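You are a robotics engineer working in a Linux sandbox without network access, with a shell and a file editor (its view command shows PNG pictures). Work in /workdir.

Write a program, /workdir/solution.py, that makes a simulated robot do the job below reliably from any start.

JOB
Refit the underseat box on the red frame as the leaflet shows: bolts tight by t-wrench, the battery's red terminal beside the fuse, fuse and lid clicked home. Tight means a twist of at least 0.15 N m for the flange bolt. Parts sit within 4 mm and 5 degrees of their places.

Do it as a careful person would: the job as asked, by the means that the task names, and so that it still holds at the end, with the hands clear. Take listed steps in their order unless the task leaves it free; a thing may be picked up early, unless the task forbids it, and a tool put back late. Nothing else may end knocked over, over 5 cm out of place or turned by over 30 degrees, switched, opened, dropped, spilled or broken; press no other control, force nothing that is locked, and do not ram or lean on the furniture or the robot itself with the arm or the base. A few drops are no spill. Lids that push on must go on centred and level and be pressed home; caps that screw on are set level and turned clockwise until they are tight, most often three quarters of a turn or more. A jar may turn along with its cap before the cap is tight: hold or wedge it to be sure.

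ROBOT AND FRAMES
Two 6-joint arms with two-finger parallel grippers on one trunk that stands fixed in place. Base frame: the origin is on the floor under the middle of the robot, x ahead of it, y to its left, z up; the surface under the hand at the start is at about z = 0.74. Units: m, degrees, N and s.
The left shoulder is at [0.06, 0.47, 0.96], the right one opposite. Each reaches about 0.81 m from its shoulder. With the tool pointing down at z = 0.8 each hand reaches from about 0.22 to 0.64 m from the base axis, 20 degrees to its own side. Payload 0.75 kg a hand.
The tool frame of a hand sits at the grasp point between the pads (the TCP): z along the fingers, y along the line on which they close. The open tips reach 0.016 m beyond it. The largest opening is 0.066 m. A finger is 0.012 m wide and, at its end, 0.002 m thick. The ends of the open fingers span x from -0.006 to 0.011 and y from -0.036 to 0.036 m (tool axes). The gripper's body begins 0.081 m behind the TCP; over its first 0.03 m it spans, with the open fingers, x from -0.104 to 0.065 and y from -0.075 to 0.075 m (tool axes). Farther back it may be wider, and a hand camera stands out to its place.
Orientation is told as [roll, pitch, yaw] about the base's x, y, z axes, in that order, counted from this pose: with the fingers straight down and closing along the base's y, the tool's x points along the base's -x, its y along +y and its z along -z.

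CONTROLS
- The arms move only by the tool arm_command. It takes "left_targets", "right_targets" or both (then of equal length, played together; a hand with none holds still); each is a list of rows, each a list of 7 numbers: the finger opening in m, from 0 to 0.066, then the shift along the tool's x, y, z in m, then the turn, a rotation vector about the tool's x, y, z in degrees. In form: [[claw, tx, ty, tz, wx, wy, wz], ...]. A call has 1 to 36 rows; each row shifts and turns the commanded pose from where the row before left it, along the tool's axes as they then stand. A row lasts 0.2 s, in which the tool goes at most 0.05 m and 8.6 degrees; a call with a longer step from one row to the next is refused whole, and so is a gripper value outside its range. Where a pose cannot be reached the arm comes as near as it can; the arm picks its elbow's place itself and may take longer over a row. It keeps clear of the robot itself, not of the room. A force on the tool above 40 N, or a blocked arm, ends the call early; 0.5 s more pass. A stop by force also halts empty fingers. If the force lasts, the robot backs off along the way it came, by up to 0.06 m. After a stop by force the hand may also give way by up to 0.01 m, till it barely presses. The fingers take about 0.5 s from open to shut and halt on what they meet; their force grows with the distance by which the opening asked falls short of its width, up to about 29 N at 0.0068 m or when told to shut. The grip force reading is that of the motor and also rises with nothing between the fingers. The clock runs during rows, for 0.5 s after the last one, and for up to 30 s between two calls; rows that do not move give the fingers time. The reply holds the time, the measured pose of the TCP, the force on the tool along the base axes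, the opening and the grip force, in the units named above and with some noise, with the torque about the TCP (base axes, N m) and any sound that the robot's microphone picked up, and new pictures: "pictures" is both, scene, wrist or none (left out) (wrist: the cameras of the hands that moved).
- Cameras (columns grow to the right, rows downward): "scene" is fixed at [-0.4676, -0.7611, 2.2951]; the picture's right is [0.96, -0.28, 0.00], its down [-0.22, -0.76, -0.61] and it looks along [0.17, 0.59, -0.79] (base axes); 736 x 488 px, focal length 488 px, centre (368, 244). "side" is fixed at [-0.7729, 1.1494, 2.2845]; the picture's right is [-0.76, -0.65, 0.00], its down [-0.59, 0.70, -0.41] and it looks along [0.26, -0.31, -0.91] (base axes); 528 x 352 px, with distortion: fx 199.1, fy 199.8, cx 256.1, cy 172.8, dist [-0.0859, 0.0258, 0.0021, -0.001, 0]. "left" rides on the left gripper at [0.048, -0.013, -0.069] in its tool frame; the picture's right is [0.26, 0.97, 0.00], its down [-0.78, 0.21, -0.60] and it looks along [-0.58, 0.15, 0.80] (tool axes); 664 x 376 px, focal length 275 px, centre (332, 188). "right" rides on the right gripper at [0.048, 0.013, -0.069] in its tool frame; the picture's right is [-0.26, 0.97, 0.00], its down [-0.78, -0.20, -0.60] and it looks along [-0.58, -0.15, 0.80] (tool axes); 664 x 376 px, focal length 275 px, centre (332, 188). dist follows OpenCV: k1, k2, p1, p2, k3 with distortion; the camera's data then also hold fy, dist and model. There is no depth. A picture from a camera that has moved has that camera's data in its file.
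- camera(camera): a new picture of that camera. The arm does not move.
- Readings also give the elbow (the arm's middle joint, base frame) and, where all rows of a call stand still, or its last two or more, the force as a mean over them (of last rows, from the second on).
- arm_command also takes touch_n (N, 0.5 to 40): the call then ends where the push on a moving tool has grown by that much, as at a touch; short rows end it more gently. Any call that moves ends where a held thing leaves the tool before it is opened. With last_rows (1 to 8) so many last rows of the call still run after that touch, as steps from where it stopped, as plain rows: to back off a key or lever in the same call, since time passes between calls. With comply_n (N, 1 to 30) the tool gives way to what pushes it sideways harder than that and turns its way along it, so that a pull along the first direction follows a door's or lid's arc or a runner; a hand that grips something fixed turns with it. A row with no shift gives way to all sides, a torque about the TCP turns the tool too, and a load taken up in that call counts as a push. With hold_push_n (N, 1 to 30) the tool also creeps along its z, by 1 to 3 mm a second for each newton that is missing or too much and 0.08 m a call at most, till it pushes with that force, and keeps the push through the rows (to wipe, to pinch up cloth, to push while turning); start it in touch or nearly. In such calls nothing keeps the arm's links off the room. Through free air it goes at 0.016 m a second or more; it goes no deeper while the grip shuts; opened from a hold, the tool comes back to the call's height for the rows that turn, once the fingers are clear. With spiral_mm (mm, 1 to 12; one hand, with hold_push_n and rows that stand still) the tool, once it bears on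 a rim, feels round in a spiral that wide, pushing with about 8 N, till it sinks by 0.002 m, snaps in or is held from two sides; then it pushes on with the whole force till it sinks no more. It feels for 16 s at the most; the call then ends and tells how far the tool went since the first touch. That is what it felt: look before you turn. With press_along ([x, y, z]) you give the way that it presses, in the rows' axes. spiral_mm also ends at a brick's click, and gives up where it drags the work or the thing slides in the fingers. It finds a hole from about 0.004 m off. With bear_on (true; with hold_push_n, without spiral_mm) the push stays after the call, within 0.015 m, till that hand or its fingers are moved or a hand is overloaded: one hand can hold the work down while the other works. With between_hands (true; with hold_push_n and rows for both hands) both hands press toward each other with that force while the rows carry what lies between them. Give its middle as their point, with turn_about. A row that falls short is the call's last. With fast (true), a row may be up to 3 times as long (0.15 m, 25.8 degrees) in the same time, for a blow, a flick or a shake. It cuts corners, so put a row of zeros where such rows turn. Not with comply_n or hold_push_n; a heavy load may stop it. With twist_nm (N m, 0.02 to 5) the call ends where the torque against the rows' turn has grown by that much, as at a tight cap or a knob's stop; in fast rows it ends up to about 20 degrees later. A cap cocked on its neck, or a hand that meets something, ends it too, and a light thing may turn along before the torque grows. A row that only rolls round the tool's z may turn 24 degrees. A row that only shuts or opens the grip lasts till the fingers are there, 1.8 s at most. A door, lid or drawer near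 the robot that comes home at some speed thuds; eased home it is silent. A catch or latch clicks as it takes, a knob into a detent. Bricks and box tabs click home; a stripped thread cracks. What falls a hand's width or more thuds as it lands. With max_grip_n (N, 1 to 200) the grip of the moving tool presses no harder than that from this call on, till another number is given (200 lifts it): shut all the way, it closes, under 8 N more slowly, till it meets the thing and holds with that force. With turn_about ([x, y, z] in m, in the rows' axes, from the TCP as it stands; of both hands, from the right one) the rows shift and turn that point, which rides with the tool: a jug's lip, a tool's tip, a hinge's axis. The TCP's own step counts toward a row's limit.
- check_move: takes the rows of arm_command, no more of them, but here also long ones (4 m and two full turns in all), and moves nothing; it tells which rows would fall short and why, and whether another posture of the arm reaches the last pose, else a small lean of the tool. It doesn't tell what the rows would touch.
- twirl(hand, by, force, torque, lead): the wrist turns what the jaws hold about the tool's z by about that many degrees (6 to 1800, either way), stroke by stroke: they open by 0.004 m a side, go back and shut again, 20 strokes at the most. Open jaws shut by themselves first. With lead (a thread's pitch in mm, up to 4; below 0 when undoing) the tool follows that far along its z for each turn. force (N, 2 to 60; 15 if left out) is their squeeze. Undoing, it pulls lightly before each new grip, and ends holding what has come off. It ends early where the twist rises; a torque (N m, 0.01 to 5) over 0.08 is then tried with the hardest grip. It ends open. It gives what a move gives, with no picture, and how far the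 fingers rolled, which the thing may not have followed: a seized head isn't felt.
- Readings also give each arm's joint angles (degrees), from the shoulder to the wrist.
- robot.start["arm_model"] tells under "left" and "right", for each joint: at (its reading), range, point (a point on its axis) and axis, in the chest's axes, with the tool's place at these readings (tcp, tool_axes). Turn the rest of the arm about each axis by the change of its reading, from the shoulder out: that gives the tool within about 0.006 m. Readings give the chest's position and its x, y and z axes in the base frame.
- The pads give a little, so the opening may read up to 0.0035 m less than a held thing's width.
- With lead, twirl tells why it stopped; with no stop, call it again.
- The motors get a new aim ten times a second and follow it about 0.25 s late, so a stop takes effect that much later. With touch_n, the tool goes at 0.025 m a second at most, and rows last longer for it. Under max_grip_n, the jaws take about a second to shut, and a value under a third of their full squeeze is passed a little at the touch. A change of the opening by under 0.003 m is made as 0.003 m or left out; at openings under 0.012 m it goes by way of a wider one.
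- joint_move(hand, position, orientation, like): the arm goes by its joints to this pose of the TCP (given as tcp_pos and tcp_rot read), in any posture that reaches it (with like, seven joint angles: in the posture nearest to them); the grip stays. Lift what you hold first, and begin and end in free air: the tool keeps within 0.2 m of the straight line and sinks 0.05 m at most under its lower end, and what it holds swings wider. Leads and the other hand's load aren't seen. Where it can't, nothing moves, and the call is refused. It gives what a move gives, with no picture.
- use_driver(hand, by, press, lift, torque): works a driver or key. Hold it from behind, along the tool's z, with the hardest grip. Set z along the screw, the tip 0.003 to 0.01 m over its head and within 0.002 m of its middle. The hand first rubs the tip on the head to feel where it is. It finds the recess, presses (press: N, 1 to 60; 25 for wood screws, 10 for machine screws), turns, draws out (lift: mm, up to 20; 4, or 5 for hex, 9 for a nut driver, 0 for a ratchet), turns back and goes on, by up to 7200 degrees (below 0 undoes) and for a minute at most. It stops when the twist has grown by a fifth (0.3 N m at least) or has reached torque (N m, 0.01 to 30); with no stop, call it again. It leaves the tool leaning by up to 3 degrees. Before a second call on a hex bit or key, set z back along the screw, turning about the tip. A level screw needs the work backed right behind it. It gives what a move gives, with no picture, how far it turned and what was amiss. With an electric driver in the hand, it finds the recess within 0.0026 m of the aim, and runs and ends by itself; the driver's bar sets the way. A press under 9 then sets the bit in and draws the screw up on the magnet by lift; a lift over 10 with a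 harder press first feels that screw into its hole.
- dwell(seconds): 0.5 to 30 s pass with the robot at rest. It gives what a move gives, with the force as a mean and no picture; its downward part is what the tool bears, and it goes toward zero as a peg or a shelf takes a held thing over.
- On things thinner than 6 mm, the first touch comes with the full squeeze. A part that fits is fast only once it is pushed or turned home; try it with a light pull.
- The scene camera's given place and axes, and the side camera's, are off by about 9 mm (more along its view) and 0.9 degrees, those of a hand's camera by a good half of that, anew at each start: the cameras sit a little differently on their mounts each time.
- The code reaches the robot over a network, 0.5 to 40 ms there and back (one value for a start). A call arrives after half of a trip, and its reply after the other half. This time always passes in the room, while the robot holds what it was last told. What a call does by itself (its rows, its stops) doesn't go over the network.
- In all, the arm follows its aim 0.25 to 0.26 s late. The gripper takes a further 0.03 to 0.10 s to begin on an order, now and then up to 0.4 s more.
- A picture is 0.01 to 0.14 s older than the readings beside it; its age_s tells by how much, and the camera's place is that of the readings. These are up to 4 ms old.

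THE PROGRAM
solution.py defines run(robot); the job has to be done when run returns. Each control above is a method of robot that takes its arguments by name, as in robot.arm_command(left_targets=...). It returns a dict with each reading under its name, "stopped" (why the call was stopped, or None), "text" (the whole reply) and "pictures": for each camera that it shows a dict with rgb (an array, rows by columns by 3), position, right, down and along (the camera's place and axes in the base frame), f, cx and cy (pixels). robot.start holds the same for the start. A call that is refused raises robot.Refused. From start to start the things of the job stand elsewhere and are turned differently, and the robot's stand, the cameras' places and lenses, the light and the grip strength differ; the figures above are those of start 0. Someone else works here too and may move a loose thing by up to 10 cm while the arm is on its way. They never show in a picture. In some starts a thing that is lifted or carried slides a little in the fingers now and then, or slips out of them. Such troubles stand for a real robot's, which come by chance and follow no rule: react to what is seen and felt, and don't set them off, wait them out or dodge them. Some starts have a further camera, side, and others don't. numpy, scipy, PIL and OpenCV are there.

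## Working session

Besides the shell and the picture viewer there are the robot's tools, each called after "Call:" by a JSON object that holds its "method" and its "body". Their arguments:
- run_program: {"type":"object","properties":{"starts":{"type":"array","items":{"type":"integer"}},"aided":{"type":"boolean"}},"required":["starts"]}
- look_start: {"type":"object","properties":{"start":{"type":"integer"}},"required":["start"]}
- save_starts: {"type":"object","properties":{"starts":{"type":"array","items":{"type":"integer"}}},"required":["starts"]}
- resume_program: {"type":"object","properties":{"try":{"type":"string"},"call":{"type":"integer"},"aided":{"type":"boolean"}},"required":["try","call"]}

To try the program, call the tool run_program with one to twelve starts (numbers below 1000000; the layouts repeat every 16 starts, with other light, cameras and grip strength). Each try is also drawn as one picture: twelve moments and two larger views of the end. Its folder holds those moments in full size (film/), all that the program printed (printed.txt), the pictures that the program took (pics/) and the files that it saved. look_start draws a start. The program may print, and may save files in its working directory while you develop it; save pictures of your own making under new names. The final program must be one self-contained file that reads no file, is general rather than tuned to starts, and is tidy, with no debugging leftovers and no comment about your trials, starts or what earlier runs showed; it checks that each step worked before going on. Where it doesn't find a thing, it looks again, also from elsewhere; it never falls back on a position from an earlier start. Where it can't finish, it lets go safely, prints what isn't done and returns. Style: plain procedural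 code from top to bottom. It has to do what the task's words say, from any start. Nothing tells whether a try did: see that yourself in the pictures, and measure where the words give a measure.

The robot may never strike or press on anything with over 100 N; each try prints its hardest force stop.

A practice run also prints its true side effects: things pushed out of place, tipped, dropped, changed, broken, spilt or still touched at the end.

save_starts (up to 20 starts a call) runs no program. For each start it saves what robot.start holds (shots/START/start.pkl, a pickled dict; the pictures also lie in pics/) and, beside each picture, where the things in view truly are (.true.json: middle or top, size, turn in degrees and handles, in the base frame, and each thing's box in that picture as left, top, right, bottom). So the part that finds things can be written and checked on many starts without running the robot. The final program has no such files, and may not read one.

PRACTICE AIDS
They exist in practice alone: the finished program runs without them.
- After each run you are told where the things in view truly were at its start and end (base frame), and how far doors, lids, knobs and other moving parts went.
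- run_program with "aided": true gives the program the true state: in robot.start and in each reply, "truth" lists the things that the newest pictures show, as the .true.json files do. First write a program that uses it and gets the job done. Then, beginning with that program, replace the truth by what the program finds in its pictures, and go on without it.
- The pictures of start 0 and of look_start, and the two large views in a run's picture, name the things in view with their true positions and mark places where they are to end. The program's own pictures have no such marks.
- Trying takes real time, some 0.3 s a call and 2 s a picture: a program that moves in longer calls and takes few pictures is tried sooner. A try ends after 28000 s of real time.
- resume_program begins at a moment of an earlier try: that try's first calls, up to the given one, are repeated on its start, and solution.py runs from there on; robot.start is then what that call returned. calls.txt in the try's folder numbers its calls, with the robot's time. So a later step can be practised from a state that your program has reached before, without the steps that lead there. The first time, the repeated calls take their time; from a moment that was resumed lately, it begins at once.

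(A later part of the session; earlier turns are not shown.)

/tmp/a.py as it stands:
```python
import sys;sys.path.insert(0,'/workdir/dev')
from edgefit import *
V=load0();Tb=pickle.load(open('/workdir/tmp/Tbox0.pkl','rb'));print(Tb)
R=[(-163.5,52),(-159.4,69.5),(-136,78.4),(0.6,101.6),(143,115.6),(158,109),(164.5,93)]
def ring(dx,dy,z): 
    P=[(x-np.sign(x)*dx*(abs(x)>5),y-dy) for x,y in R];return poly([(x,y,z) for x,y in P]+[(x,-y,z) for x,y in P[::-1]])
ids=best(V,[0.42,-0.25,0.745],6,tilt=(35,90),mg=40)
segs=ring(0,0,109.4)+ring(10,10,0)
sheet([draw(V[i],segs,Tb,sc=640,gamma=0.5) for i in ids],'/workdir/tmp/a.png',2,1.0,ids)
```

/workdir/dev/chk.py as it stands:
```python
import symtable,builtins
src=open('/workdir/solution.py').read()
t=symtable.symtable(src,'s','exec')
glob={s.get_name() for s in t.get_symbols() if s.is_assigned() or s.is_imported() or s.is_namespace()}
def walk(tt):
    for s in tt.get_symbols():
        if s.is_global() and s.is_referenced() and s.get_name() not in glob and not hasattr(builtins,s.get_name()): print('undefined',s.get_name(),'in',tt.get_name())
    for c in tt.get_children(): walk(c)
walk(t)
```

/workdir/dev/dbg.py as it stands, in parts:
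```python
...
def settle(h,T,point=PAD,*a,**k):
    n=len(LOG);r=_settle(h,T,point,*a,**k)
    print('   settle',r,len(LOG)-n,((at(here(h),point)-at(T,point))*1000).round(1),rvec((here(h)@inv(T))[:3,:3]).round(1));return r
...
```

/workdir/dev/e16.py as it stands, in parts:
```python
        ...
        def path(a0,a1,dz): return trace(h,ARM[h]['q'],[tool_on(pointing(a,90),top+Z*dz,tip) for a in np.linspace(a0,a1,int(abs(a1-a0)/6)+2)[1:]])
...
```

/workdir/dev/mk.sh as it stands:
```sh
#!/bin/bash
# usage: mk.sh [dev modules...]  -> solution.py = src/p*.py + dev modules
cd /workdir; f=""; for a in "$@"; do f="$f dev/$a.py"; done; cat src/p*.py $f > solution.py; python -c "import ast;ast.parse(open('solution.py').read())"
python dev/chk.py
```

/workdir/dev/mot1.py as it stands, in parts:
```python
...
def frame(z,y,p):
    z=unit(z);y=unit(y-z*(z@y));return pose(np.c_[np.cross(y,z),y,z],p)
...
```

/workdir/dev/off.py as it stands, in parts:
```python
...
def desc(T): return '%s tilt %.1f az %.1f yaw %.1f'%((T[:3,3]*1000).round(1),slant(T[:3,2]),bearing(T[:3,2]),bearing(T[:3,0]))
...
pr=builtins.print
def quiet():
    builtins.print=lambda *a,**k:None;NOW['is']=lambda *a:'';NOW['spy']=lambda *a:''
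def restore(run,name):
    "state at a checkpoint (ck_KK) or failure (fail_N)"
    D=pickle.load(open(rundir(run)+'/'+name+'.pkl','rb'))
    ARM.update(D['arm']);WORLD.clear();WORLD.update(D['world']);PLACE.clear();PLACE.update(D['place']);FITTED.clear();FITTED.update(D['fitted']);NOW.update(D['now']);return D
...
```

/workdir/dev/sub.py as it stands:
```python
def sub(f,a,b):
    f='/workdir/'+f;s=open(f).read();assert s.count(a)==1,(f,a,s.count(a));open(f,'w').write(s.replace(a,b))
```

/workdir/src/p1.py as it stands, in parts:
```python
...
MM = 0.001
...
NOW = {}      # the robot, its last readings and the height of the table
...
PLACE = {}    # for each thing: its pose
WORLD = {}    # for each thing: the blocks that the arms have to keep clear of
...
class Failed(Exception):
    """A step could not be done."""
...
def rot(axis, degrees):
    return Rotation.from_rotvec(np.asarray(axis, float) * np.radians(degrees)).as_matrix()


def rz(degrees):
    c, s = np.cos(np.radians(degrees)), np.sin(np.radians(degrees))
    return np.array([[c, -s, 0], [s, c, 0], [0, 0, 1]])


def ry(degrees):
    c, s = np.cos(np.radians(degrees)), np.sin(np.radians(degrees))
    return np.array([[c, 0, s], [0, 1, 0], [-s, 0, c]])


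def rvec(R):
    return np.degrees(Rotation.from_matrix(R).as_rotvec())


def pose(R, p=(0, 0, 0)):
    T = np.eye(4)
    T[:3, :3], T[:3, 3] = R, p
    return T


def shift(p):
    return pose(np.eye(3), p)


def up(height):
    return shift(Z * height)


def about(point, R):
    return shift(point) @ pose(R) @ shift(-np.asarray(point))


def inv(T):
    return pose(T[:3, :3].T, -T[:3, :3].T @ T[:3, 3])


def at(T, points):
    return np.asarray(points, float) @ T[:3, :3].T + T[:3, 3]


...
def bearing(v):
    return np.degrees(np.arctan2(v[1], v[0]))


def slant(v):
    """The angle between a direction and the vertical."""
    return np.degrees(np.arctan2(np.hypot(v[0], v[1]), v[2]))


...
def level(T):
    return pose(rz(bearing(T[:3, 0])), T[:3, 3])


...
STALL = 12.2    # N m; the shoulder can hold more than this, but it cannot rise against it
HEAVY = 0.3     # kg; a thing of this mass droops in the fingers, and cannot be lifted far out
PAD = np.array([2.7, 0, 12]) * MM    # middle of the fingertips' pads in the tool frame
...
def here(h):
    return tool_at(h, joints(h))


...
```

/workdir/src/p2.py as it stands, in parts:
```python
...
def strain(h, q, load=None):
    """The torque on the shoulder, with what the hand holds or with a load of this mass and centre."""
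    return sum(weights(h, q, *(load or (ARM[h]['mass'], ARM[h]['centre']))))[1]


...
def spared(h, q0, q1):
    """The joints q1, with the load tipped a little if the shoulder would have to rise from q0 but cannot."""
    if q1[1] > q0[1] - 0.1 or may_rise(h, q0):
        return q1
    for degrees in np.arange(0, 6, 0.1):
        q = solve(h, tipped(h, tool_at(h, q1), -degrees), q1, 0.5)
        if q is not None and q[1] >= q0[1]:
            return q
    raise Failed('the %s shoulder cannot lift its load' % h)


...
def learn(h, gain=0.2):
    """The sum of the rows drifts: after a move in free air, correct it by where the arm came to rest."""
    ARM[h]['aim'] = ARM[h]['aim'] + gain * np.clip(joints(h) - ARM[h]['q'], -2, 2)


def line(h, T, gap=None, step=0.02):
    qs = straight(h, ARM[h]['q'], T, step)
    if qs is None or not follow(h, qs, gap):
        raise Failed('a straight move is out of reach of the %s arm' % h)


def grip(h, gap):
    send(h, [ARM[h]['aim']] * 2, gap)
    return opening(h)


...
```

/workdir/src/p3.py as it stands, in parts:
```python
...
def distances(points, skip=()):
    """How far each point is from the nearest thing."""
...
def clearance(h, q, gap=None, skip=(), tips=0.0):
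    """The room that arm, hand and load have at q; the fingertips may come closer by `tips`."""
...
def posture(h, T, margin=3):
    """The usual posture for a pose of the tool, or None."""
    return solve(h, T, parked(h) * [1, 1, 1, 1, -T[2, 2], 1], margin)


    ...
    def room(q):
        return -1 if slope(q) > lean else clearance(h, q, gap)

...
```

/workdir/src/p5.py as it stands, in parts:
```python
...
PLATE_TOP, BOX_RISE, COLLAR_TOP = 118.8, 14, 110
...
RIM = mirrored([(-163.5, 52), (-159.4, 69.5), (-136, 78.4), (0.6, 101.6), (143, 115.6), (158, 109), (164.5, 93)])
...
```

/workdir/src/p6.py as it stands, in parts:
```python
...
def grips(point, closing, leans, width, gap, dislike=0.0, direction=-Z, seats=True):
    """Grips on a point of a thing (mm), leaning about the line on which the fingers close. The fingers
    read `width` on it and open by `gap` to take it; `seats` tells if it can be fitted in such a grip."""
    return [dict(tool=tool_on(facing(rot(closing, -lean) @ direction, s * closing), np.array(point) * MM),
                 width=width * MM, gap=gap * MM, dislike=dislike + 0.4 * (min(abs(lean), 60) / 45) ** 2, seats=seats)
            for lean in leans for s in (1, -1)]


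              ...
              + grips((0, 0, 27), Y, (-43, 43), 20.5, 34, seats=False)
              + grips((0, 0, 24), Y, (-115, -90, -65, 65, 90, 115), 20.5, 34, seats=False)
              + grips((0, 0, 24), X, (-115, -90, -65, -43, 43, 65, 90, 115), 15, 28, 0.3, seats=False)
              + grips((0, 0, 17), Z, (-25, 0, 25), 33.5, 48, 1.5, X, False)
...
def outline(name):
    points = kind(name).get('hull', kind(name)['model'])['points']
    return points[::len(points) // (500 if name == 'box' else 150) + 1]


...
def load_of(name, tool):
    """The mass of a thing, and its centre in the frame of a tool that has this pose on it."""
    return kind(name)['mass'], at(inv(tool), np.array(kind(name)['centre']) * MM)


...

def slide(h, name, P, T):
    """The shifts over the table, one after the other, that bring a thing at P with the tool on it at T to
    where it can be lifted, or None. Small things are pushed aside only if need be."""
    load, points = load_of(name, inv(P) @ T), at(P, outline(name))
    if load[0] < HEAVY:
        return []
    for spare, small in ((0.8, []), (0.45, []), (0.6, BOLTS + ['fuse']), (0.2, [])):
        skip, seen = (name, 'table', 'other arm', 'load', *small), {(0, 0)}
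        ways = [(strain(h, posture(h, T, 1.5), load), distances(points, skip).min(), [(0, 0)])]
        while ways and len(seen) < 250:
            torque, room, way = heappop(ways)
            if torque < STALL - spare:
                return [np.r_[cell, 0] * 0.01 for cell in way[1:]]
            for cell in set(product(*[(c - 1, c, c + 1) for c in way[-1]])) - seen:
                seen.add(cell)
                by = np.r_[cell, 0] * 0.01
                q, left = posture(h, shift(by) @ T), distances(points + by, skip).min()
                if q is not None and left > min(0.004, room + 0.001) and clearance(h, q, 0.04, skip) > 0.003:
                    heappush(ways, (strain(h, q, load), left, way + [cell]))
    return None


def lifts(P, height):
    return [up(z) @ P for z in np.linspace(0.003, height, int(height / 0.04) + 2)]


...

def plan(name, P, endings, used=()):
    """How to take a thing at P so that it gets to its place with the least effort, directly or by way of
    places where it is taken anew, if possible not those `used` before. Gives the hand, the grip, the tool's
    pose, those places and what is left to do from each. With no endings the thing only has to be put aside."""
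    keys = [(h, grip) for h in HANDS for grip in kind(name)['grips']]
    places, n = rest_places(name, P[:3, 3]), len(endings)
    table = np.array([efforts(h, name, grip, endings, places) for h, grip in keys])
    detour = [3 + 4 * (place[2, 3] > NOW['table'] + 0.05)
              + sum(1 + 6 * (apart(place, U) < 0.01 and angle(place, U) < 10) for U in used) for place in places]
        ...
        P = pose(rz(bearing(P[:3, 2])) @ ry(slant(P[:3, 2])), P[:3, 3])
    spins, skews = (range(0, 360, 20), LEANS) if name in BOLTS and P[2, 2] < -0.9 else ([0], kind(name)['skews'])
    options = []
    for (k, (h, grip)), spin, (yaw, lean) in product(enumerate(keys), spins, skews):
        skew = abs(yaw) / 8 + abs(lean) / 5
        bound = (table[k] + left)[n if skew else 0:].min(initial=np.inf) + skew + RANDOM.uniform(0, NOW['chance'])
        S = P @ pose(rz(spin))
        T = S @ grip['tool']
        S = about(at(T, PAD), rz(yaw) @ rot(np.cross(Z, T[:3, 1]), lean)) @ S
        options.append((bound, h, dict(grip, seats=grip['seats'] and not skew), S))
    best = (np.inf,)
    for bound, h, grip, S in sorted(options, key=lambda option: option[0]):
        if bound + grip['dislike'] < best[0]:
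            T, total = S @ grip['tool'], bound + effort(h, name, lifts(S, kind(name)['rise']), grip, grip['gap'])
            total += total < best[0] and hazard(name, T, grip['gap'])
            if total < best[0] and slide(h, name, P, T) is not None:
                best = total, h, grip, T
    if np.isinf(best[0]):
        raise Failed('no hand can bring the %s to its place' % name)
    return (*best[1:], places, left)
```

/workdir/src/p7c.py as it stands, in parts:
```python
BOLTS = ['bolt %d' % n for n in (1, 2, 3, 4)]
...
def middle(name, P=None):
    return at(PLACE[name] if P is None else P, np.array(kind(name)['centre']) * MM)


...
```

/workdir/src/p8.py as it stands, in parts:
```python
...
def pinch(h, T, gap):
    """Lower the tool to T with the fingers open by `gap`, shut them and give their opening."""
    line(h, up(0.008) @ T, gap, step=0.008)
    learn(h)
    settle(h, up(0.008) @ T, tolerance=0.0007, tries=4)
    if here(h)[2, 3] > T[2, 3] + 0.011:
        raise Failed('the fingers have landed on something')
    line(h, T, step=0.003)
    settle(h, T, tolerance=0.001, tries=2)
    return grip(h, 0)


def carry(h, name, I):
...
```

```bash
cd /workdir && export OMP_NUM_THREADS=1 && cat > tmp/ed.py <<'E'
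exec(open('/workdir/dev/sub.py').read())
s=open('/workdir/src/p6.py').read()
a=s[s.index('def slide('):s.index('def lifts(')]
b='''def crowding(points, room, skip):
    """By how much, all in all, some points fall short of having this room."""
    return np.maximum(room - distances(points, skip), 0).sum()


def slide(h, name, P, T):
    """The shifts over the table, one after the other, that bring a thing at P with the tool on it at T to
    where it can be lifted: near enough for the shoulder, and out from under the frame. Gives None if there is
    no such way. Small things are pushed aside only if need be."""
    def hindrance(q, by):
        overhang = crowding(raised + by, 0.015, {'table', *WORLD} - {'frame'}) * (P[2, 3] < NOW['table'] + 0.006)
        return max(strain(h, q, load) - STALL + spare, 0) + 10 * overhang

    load, points = load_of(name, inv(P) @ T), at(P, outline(name))
    if load[0] < HEAVY:
        return []
    raised = np.concatenate([points + z * Z for z in (0.01, 0.025, 0.04)])
    for spare, small in ((0.8, []), (0.45, []), (0.6, BOLTS + ['fuse']), (0.2, [])):
        skip, seen = (name, 'table', 'other arm', 'load', *small), {(0, 0)}
        ways = [(hindrance(posture(h, T, 1.5), np.zeros(3)), crowding(points, 0.004, skip), [(0, 0)])]
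        while ways and len(seen) < 250:
            left, tight, way = heappop(ways)
            if not left:
                return [np.r_[cell, 0] * 0.01 for cell in way[1:]]
            for cell in set(product(*[(c - 1, c, c + 1) for c in way[-1]])) - seen:
                seen.add(cell)
                by = np.r_[cell, 0] * 0.01
                q, tighter = posture(h, shift(by) @ T), crowding(points + by, 0.004, skip)
                if q is not None and tighter <= 0.9 * tight and clearance(h, q, 0.04, skip) > 0.003:
                    heappush(ways, (hindrance(q, by), tighter, way + [cell]))
    return None


'''
sub('src/p6.py',a,b)
sub('src/p2.py','''    """The joints q1, with the load tipped a little if the shoulder would have to rise from q0 but cannot."""''','''    """The joints q1, with the load tipped a little if the shoulder would have to rise from q0 but cannot.
    Where that does not help, the shoulder stays behind."""''')
sub('src/p2.py','''    raise Failed('the %s shoulder cannot lift its load' % h)
''','''    return np.r_[q1[0], q0[1], q1[2:]]
''')
E
python tmp/ed.py; cat dev/sub.py; cat > tmp/t2.py <<'E'
import sys;sys.path.insert(0,'/workdir/dev')
from off import *
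quiet()
import os
for r in ['070_start48','070_start49','070_start50','072_start51','072_start52','071_start69','072_start54','069_start39','072_start56','072_start89','072_start58','074_start91','072_start60','074_start93','072_start62','070_start47']:
    D=restore(r,'ck_01');NOW['chance']=0;NOW['tried']=[]
    P=PLACE['box'];seat=level(PLACE['frame'])@up(BOX_RISE*MM);t=time.time()
    try: h,how,T,places,left=plan('box',P,[lifts(up(0.02)@seat,0.125)])
    except Failed as e: pr(r,e);continue
    sh=slide(h,'box',P,T);by=sh[-1] if sh else np.zeros(3)
    pts=at(P,outline('box'))+by
    pr(r,int(r.split('start')[1])%16,h,desc(T),[tuple((s[:2]*100).round().astype(int).tolist()) for s in sh],'room %.0f'%(1000*min(distances(pts+z*Z,('box','table')).min() for z in (0,0.01,0.02,0.04))),'strain %.2f'%strain(h,posture(h,shift(by)@T),load_of('box',inv(P)@T)),'%.1fs'%(time.time()-t))
E
python tmp/t2.py
```

```text
def sub(f,a,b):
    f='/workdir/'+f;s=open(f).read();assert s.count(a)==1,(f,a,s.count(a));open(f,'w').write(s.replace(a,b))
070_start48 0 right [ 521.7 -418.1  833.9] tilt 149.7 az 138.3 yaw 148.2 [(-1, -1)] room 33 strain 11.18 12.3s
070_start49 1 right [ 569.9 -574.9  835.6] tilt 175.3 az 83.3 yaw 169.8 [] room 70 strain 11.39 12.3s
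070_start50 2 right [ 586.8 -420.2  837.5] tilt 175.9 az -53.6 yaw 35.5 [(-1, -1)] room 52 strain 11.36 13.4s
072_start51 3 right [ 549.3 -233.1  836.7] tilt 149.6 az -27.6 yaw 162.4 [] room 39 strain 10.89 10.4s
072_start52 4 right [ 672.2 -353.5  834.8] tilt 149.7 az -10.6 yaw -0.6 [(-1, -1), (-2, -2), (-3, -3), (-4, -4)] room 77 strain 11.35 12.9s
071_start69 5 right [ 408.6 -422.1  834.5] tilt 149.7 az 73.0 yaw 83.0 [(-1, -1), (-2, -2), (-3, -3)] room 15 strain 6.91 14.8s
072_start54 6 right [ 557.  -521.7  834.1] tilt 159.4 az -172.5 yaw -158.0 [(-1, 1), (-2, 0)] room 68 strain 11.30 10.1s
069_start39 7 right [ 611.1 -517.6  836.6] tilt 175.5 az 78.6 yaw 167.5 [(-1, 1), (-2, 2), (-3, 3), (-4, 2)] room 45 strain 11.25 12.0s
072_start56 8 right [ 406.7 -424.5  836.4] tilt 169.1 az 73.9 yaw 97.8 [(1, -1), (2, -2), (3, -3), (2, -4)] room 22 strain 7.93 17.0s
072_start89 9 right [ 559.3 -334.4  836.7] tilt 175.6 az -92.8 yaw -3.7 [(-1, -1)] room 33 strain 11.20 10.0s
072_start58 10 right [ 445.7 -416.1  838. ] tilt 175.8 az -52.3 yaw -142.0 [] room 21 strain 8.53 12.3s
074_start91 11 right [ 528.5 -420.8  836. ] tilt 175.3 az 172.1 yaw -97.7 [(-1, -1), (-2, -2), (-3, -3)] room 18 strain 9.34 11.0s
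072_start60 12 right [ 589.5 -238.1  836.7] tilt 149.6 az -31.9 yaw 158.4 [(-1, -1), (-2, -2)] room 65 strain 11.15 12.8s
074_start93 13 right [ 455.4 -446.8  833.9] tilt 149.6 az 147.5 yaw 157.7 [] room 72 strain 9.99 16.1s
072_start62 14 right [ 536.2 -572.9  836.2] tilt 175.4 az 79.1 yaw 167.4 [] room 22 strain 10.56 7.1s
070_start47 15 right [ 517.9 -321.9  836.8] tilt 169.3 az -30.2 yaw 173.3 [] room 54 strain 9.99 5.6s
```

```bash
cd /workdir && export OMP_NUM_THREADS=1 && grep -n "^PAD" src/p1.py && cat > tmp/ed.py <<'E'
exec(open('/workdir/dev/sub.py').read())
sub('src/p6.py','''def plan(name, P, endings, used=()):''','''def reaches(name, I):
    """How far a thing, at I in the tool frame, reaches toward either finger."""
    x, y, _ = at(I, outline(name)).T
    return np.abs(np.percentile(y[np.abs(x - PAD[0]) < 0.01], (0, 100)))


def plan(name, P, endings, used=()):''')
sub('src/p6.py','''        S = about(at(T, PAD), rz(yaw) @ rot(np.cross(Z, T[:3, 1]), lean)) @ S
        options.append((bound, h, dict(grip, seats=grip['seats'] and not skew), S))
''','''        S = about(at(T, PAD), rz(yaw) @ rot(np.cross(Z, T[:3, 1]), lean)) @ S
        wider = reaches(name, inv(S @ grip['tool']) @ P) - reaches(name, inv(grip['tool'])) if yaw else np.zeros(2)
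        how = dict(grip, seats=grip['seats'] and not skew, gap=min(grip['gap'] + 2 * max(*wider, 0), 0.066))
        options.append((bound + (np.ptp(wider) / 0.004) ** 2, h, how, S))
''')
sub('src/p6.py','''grips((0, 0, 24), Y, (-115''','''grips((0, 0, 21), Y, (-115''')
sub('src/p6.py','''grips((0, 0, 24), X, (-115''','''grips((0, 0, 21), X, (-115''')
sub('src/p8.py','''    line(h, up(0.008) @ T, gap, step=0.008)
    learn(h)
    settle(h, up(0.008) @ T, tolerance=0.0007, tries=4)
    if here(h)[2, 3] > T[2, 3] + 0.011:
        raise Failed('the fingers have landed on something')
    line(h, T, step=0.003)
    settle(h, T, tolerance=0.001, tries=2)
    return grip(h, 0)
''','''    line(h, up(0.008) @ T, gap, step=0.008)
    learn(h)
    settle(h, up(0.008) @ T, tolerance=0.0007, tries=4)
    if here(h)[2, 3] < T[2, 3] + 0.011:
        line(h, T, step=0.003)
        settle(h, T, tolerance=0.001, tries=2)
    if here(h)[2, 3] > T[2, 3] + 0.005:
        raise Failed('the fingers have landed on something')
    return grip(h, 0)
''')
E
python tmp/ed.py; cat > tmp/t3.py <<'E'
import sys;sys.path.insert(0,'/workdir/dev')
from off import *
quiet()
import os
for r in sys.argv[1:]:
    D=restore(r,'ck_01');NOW['chance']=0;NOW['tried']=[]
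    seat=level(PLACE['frame'])@up(BOX_RISE*MM)
    for name in ['fuse']+BOLTS:
      if name in WORLD and cv2.pointPolygonTest(np.float32(RIM), at(inv(seat), middle(name))[:2] / MM, True) > -45:
        P=PLACE[name];t=time.time()
        try: h,how,T,places,left=plan(name,P,[])
        except Failed as e: pr(r,name,e);continue
        Q=P if name=='fuse' else pose(rz(bearing(P[:3, 2])) @ ry(slant(P[:3, 2])), P[:3, 3])
        S=T@inv(how['tool'])
        pr(r,int(r.split('start')[1])%16,name,desc(inv(PLACE['frame'])@P),h,desc(T),'gap %.0f'%(how['gap']*1000),'pad',(at(how['tool'],PAD)*1000).round(0),'skew',rvec((S@inv(Q))[:3,:3]).round(0),'room %.1f'%(1000*clearance(h,posture(h,T),how['gap'],(name,'table','other arm'))),'%.1fs'%(time.time()-t))
E
python tmp/t3.py 074_start93 074_start109 074_start125 071_start77 070_start48 070_start49 070_start50 072_start51 072_start52 071_start69 072_start54 069_start39 072_start56 072_start89 072_start58 074_start91 072_start60 072_start62 070_start47
```

```text
130:PAD = np.array([2.7, 0, 12]) * MM    # middle of the fingertips' pads in the tool frame
074_start93 13 fuse [-152.4   13.3   16.7] tilt 86.6 az 30.0 yaw 16.3 left [516.3 185.4 770.3] tilt 155.7 az 67.4 yaw -103.7 gap 53 pad [ 0.  0. 17.] skew [-0. -0. 45.] room 0.4 8.5s
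074_start109 13 fuse [-152.9   12.6   16.6] tilt 87.2 az 29.9 yaw 12.2 left [515.6 185.8 770.1] tilt 155.9 az 68.3 yaw -104.1 gap 53 pad [ 0.  0. 17.] skew [ 0. -0. 45.] room 0.3 8.8s
074_start125 13 fuse [-153.9   14.5   15.8] tilt 88.1 az 27.7 yaw 83.0 left [518.3 182.8 769.3] tilt 156.7 az 66.6 yaw -106.2 gap 57 pad [ 0.  0. 21.] skew [ -0.  -0. -45.] room -0.5 9.1s
071_start77 13 fuse [-153.1   15.2   15.6] tilt 80.0 az 26.9 yaw 29.5 left [517.7 182.8 771.3] tilt 160.8 az 77.9 yaw -59.9 gap 34 pad [ 0.  0. 21.] skew [  5. -11.  -0.] room 0.2 8.8s
```

```bash
cd /workdir && dev/mk.sh dbg stop2
```

```text
(no output)
```

Call:
{"method": "run_program", "body": {"starts": [93,125,109,77,61,69,56,91], "aided": true}}

```text
start 93: the program ran to its end; ended at 494 s after 203 calls; force stops 0; side effects: none; picture: runs/075_start93/film.png
truly, at the start (base frame, m): underseat box middle [0.468, -0.344, 0.795], turned -19.0 degrees; slim battery middle [0.606, 0.329, 0.787], turned -71.0 degrees; flange bolt middle [0.403, 0.461, 0.755], turned 101.0 degrees; flange bolt middle [0.423, 0.368, 0.749], turned -1.0 degrees; flange bolt middle [0.493, 0.35, 0.747], turned -136.0 degrees; flange bolt middle [0.397, 0.283, 0.747], turned -118.0 degrees; fuse block middle [0.518, 0.188, 0.758], turned 119.0 degrees; battery lid middle [0.597, 0.517, 0.749], turned 160.0 degrees; short t-wrench middle [0.395, 0.54, 0.83], turned 0.0 degrees
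truly, at the end (base frame, m): underseat box middle [0.496, 0.05, 0.809], turned -90.0 degrees; slim battery middle [0.606, 0.329, 0.787], turned -71.0 degrees; flange bolt middle [0.403, 0.461, 0.755], turned 101.0 degrees; fuse block middle [0.279, 0.153, 0.748], turned -65.0 degrees; battery lid middle [0.597, 0.517, 0.749], turned 160.0 degrees; lid middle [0.243, -0.661, 1.121], turned 177.0 degrees; spray can middle [0.243, -0.661, 1.037], turned 177.0 degrees; coolant bottle middle [0.382, -0.657, 1.059], turned 176.0 degrees; lid middle [0.382, -0.657, 1.163], turned 176.0 degrees; short t-wrench middle [0.395, 0.54, 0.83], turned 0.0 degrees; motor oil bottle middle [0.094, -0.655, 1.059], turned -180.0 degrees; lid middle [0.094, -0.655, 1.163], turned -180.0 degrees; motor oil bottle middle [-0.044, -0.655, 1.059], turned 177.0 degrees; lid middle [-0.044, -0.655, 1.163], turned 177.0 degrees
Not done: lining up the box, starting bolt 1, starting bolt 2, starting bolt 3, starting bolt 4, tightening bolt 1, tightening bolt 2, tightening bolt 3, tightening bolt 4, the wrench back in its stand, the battery, the fuse, the lid
RESULT t 494.5 cpu 115 calls 203 pics 80 troubles []

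start 125: the program ran to its end; ended at 623 s after 247 calls; force stops 0; side effects: none; picture: runs/075_start125/film.png
truly, at the start (base frame, m): underseat box middle [0.468, -0.344, 0.795], turned -19.0 degrees; slim battery middle [0.606, 0.33, 0.787], turned -71.0 degrees; flange bolt middle [0.403, 0.462, 0.755], turned 101.0 degrees; flange bolt middle [0.423, 0.368, 0.749], turned -1.0 degrees; flange bolt middle [0.493, 0.35, 0.747], turned -136.0 degrees; flange bolt middle [0.397, 0.283, 0.747], turned -118.0 degrees; fuse block middle [0.518, 0.189, 0.758], turned 119.0 degrees; battery lid middle [0.597, 0.517, 0.749], turned 160.0 degrees; short t-wrench middle [0.395, 0.54, 0.83], turned 0.0 degrees
truly, at the end (base frame, m): underseat box middle [0.496, 0.051, 0.809], turned -90.0 degrees; slim battery middle [0.606, 0.33, 0.787], turned -71.0 degrees; flange bolt middle [0.397, 0.283, 0.747], turned -118.0 degrees; fuse block middle [0.281, 0.161, 0.748], turned 155.0 degrees; battery lid middle [0.597, 0.517, 0.749], turned 160.0 degrees; lid middle [0.243, -0.661, 1.121], turned 177.0 degrees; spray can middle [0.243, -0.661, 1.037], turned 177.0 degrees; coolant bottle middle [0.383, -0.656, 1.059], turned 176.0 degrees; lid middle [0.383, -0.656, 1.163], turned 176.0 degrees; short t-wrench middle [0.395, 0.54, 0.83], turned 0.0 degrees; motor oil bottle middle [0.094, -0.655, 1.059], turned -180.0 degrees; motor oil bottle middle [-0.044, -0.655, 1.059], turned 177.0 degrees
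Not done: lining up the box, starting bolt 1, starting bolt 2, starting bolt 3, starting bolt 4, tightening bolt 1, tightening bolt 2, tightening bolt 3, tightening bolt 4, the wrench back in its stand, the battery, the fuse, the lid
RESULT t 623.2 cpu 143 calls 247 pics 96 troubles []

start 109: the program ran to its end; ended at 752 s after 328 calls; force stops 2, the hardest at 56 N; side effects: none; picture: runs/075_start109/film.png
truly, at the start (base frame, m): underseat box middle [0.468, -0.344, 0.795], turned -19.0 degrees; slim battery middle [0.606, 0.33, 0.787], turned -71.0 degrees; flange bolt middle [0.403, 0.462, 0.755], turned 101.0 degrees; flange bolt middle [0.423, 0.368, 0.749], turned -1.0 degrees; flange bolt middle [0.493, 0.35, 0.747], turned -136.0 degrees; flange bolt middle [0.397, 0.283, 0.747], turned -118.0 degrees; fuse block middle [0.518, 0.189, 0.758], turned 119.0 degrees; battery lid middle [0.597, 0.517, 0.749], turned 160.0 degrees; short t-wrench middle [0.395, 0.54, 0.83], turned 0.0 degrees; leaflet middle [0.814, 0.333, 0.873], turned -93.0 degrees
truly, at the end (base frame, m): underseat box middle [0.495, 0.05, 0.809], turned -90.0 degrees; slim battery middle [0.606, 0.33, 0.787], turned -71.0 degrees; flange bolt middle [0.397, 0.283, 0.747], turned -118.0 degrees; fuse block middle [0.279, 0.167, 0.748], turned -160.0 degrees; battery lid middle [0.597, 0.517, 0.749], turned 160.0 degrees; spray can middle [0.243, -0.661, 1.037], turned 177.0 degrees; coolant bottle middle [0.383, -0.656, 1.059], turned 176.0 degrees; short t-wrench middle [0.395, 0.54, 0.83], turned 0.0 degrees; motor oil bottle middle [0.094, -0.655, 1.059], turned -180.0 degrees; motor oil bottle middle [-0.044, -0.655, 1.059], turned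 177.0 degrees
Not done: lining up the box, starting bolt 1, starting bolt 2, starting bolt 3, starting bolt 4, tightening bolt 1, tightening bolt 2, tightening bolt 3, tightening bolt 4, the wrench back in its stand, the battery, the fuse, the lid
RESULT t 751.8 cpu 185 calls 328 pics 133 troubles ['the right arm was stopped in row 7 (right hand): the force on the tool', 'the right arm was stopped in row 3 (right hand): the force on the tool']

start 77: the program ran to its end; ended at 592 s after 239 calls; force stops 0; side effects: none; picture: runs/075_start77/film.png
truly, at the start (base frame, m): underseat box middle [0.468, -0.344, 0.795], turned -19.0 degrees; slim battery middle [0.606, 0.33, 0.787], turned -71.0 degrees; flange bolt middle [0.403, 0.462, 0.755], turned 101.0 degrees; flange bolt middle [0.423, 0.368, 0.749], turned -1.0 degrees; flange bolt middle [0.493, 0.35, 0.747], turned -136.0 degrees; flange bolt middle [0.397, 0.283, 0.747], turned -118.0 degrees; fuse block middle [0.518, 0.189, 0.758], turned 119.0 degrees; battery lid middle [0.597, 0.517, 0.749], turned 160.0 degrees; short t-wrench middle [0.395, 0.54, 0.83], turned 0.0 degrees
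truly, at the end (base frame, m): underseat box middle [0.496, 0.05, 0.809], turned -90.0 degrees; slim battery middle [0.606, 0.33, 0.787], turned -71.0 degrees; flange bolt middle [0.403, 0.462, 0.755], turned 101.0 degrees; fuse block middle [0.28, 0.161, 0.748], turned 155.0 degrees; battery lid middle [0.597, 0.517, 0.749], turned 160.0 degrees; lid middle [0.243, -0.661, 1.121], turned 177.0 degrees; spray can middle [0.243, -0.661, 1.037], turned 177.0 degrees; coolant bottle middle [0.383, -0.656, 1.059], turned 176.0 degrees; lid middle [0.383, -0.656, 1.163], turned 176.0 degrees; short t-wrench middle [0.395, 0.54, 0.83], turned 0.0 degrees; motor oil bottle middle [0.094, -0.655, 1.059], turned -180.0 degrees; lid middle [0.094, -0.655, 1.163], turned -180.0 degrees; motor oil bottle middle [-0.044, -0.655, 1.059], turned 177.0 degrees; lid middle [-0.044, -0.655, 1.163], turned 177.0 degrees
Not done: lining up the box, starting bolt 1, starting bolt 2, starting bolt 3, starting bolt 4, tightening bolt 1, tightening bolt 2, tightening bolt 3, tightening bolt 4, the wrench back in its stand, the battery, the fuse, the lid
RESULT t 592.1 cpu 141 calls 239 pics 92 troubles []

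start 61: the program ran to its end; ended at 499 s after 211 calls; force stops 0; side effects: none; picture: runs/075_start61/film.png
truly, at the start (base frame, m): underseat box middle [0.468, -0.344, 0.795], turned -19.0 degrees; slim battery middle [0.606, 0.33, 0.787], turned -71.0 degrees; flange bolt middle [0.403, 0.462, 0.755], turned 101.0 degrees; flange bolt middle [0.423, 0.368, 0.749], turned -1.0 degrees; flange bolt middle [0.493, 0.35, 0.747], turned -136.0 degrees; flange bolt middle [0.397, 0.283, 0.747], turned -118.0 degrees; fuse block middle [0.518, 0.189, 0.758], turned 119.0 degrees; battery lid middle [0.597, 0.517, 0.749], turned 160.0 degrees; short t-wrench middle [0.395, 0.54, 0.83], turned 0.0 degrees
truly, at the end (base frame, m): underseat box middle [0.496, 0.05, 0.809], turned -90.0 degrees; slim battery middle [0.606, 0.33, 0.787], turned -71.0 degrees; fuse block middle [0.271, 0.151, 0.748], turned -156.0 degrees; battery lid middle [0.597, 0.517, 0.749], turned 160.0 degrees; lid middle [0.243, -0.661, 1.121], turned 177.0 degrees; spray can middle [0.243, -0.661, 1.037], turned 177.0 degrees; coolant bottle middle [0.383, -0.656, 1.059], turned 176.0 degrees; lid middle [0.383, -0.656, 1.163], turned 176.0 degrees; short t-wrench middle [0.395, 0.54, 0.83], turned 0.0 degrees; motor oil bottle middle [0.094, -0.655, 1.059], turned -180.0 degrees; motor oil bottle middle [-0.044, -0.655, 1.059], turned 177.0 degrees
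Not done: lining up the box, starting bolt 1, starting bolt 2, starting bolt 3, starting bolt 4, tightening bolt 1, tightening bolt 2, tightening bolt 3, tightening bolt 4, the wrench back in its stand, the battery, the fuse, the lid
RESULT t 499.2 cpu 108 calls 211 pics 80 troubles []

start 69: the program ran to its end; ended at 414 s after 180 calls; force stops 0; side effects: none; picture: runs/075_start69/film.png
truly, at the start (base frame, m): underseat box middle [0.514, -0.381, 0.795], turned -94.0 degrees; slim battery middle [0.719, 0.259, 0.787], turned -122.0 degrees; flange bolt middle [0.482, 0.405, 0.755], turned 114.0 degrees; flange bolt middle [0.531, 0.334, 0.747], turned -146.0 degrees; flange bolt middle [0.401, 0.307, 0.747], turned 124.0 degrees; flange bolt middle [0.452, 0.215, 0.747], turned -144.0 degrees; fuse block middle [0.381, 0.125, 0.748], turned 139.0 degrees; battery lid middle [0.651, 0.385, 0.749], turned -93.0 degrees; short t-wrench middle [0.495, 0.49, 0.83], turned 0.0 degrees
truly, at the end (base frame, m): underseat box middle [0.596, 0.0, 0.809], turned -90.0 degrees; slim battery middle [0.719, 0.259, 0.787], turned -122.0 degrees; fuse block middle [0.381, 0.125, 0.748], turned 139.0 degrees; battery lid middle [0.651, 0.385, 0.749], turned -93.0 degrees; lid middle [0.343, -0.711, 1.121], turned 177.0 degrees; spray can middle [0.343, -0.711, 1.037], turned 177.0 degrees; motor oil bottle middle [0.194, -0.705, 1.059], turned -180.0 degrees; short t-wrench middle [0.495, 0.49, 0.83], turned 0.0 degrees; coolant bottle middle [0.483, -0.706, 1.059], turned 176.0 degrees; lid middle [0.483, -0.706, 1.163], turned 176.0 degrees; motor oil bottle middle [0.056, -0.705, 1.059], turned 177.0 degrees
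Not done: lining up the box, starting bolt 1, starting bolt 2, starting bolt 3, starting bolt 4, tightening bolt 1, tightening bolt 2, tightening bolt 3, tightening bolt 4, the wrench back in its stand, the battery, the fuse, the lid
RESULT t 413.8 cpu 91 calls 180 pics 73 troubles []

start 56: the program ran to its end; ended at 711 s after 271 calls; force stops 0; side effects: none; picture: runs/075_start56/film.png
truly, at the start (base frame, m): underseat box middle [0.5, -0.385, 0.795], turned -77.0 degrees; slim battery middle [0.521, 0.267, 0.787], turned -153.0 degrees; flange bolt middle [0.321, 0.404, 0.755], turned -114.0 degrees; flange bolt middle [0.414, 0.345, 0.747], turned 56.0 degrees; fuse block middle [0.419, 0.27, 0.748], turned 106.0 degrees; battery lid middle [0.546, 0.447, 0.749], turned 146.0 degrees; short t-wrench middle [0.345, 0.49, 0.83], turned 0.0 degrees; leaflet middle [0.774, 0.214, 0.873], turned -92.0 degrees
truly, at the end (base frame, m): underseat box middle [0.446, 0.0, 0.809], turned -90.0 degrees; slim battery middle [0.521, 0.267, 0.787], turned -153.0 degrees; flange bolt middle [0.274, 0.285, 0.747], turned 26.0 degrees; fuse block middle [0.419, 0.27, 0.748], turned 106.0 degrees; battery lid middle [0.546, 0.447, 0.749], turned 146.0 degrees; short t-wrench middle [0.345, 0.49, 0.83], turned 0.0 degrees; coolant bottle middle [0.332, -0.707, 1.059], turned 176.0 degrees; lid middle [0.332, -0.707, 1.163], turned 176.0 degrees; lid middle [0.193, -0.711, 1.121], turned 177.0 degrees; spray can middle [0.193, -0.711, 1.037], turned 177.0 degrees; motor oil bottle middle [0.044, -0.705, 1.059], turned -180.0 degrees
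Not done: lining up the box, starting bolt 1, starting bolt 2, starting bolt 3, starting bolt 4, tightening bolt 1, tightening bolt 2, tightening bolt 3, tightening bolt 4, the wrench back in its stand, the battery, the fuse, the lid
RESULT t 711.4 cpu 193 calls 271 pics 104 troubles ['the right arm was stopped in row 6 (right hand): the held thing left t', 'the right arm was stopped in row 7 (right hand): the held thing left t']

start 91: the program ran to its end; ended at 439 s after 187 calls; force stops 0; side effects: none; picture: runs/075_start91/film.png
truly, at the start (base frame, m): underseat box middle [0.428, -0.434, 0.795], turned 88.0 degrees; slim battery middle [0.635, 0.206, 0.787], turned 61.0 degrees; flange bolt middle [0.427, 0.347, 0.746], turned -48.0 degrees; flange bolt middle [0.36, 0.284, 0.755], turned -17.0 degrees; flange bolt middle [0.461, 0.221, 0.747], turned -127.0 degrees; flange bolt middle [0.46, 0.188, 0.747], turned 104.0 degrees; fuse block middle [0.307, 0.36, 0.748], turned -142.0 degrees; battery lid middle [0.583, 0.337, 0.749], turned -90.0 degrees; short t-wrench middle [0.395, 0.44, 0.83], turned 0.0 degrees
truly, at the end (base frame, m): underseat box middle [0.496, -0.05, 0.809], turned -90.0 degrees; slim battery middle [0.635, 0.206, 0.787], turned 61.0 degrees; flange bolt middle [0.461, 0.221, 0.747], turned -127.0 degrees; fuse block middle [0.307, 0.36, 0.748], turned -142.0 degrees; battery lid middle [0.583, 0.337, 0.749], turned -90.0 degrees; short t-wrench middle [0.395, 0.44, 0.83], turned 0.0 degrees; lid middle [0.243, -0.761, 1.121], turned 177.0 degrees; spray can middle [0.243, -0.761, 1.037], turned 177.0 degrees; coolant bottle middle [0.383, -0.756, 1.059], turned 176.0 degrees; lid middle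 [0.383, -0.756, 1.163], turned 176.0 degrees; motor oil bottle middle [0.094, -0.755, 1.059], turned -180.0 degrees; lid middle [0.094, -0.755, 1.163], turned -180.0 degrees
Not done: lining up the box, starting bolt 1, starting bolt 2, starting bolt 3, starting bolt 4, tightening bolt 1, tightening bolt 2, tightening bolt 3, tightening bolt 4, the wrench back in its stand, the battery, the fuse, the lid
RESULT t 439.4 cpu 95 calls 187 pics 77 troubles []
```

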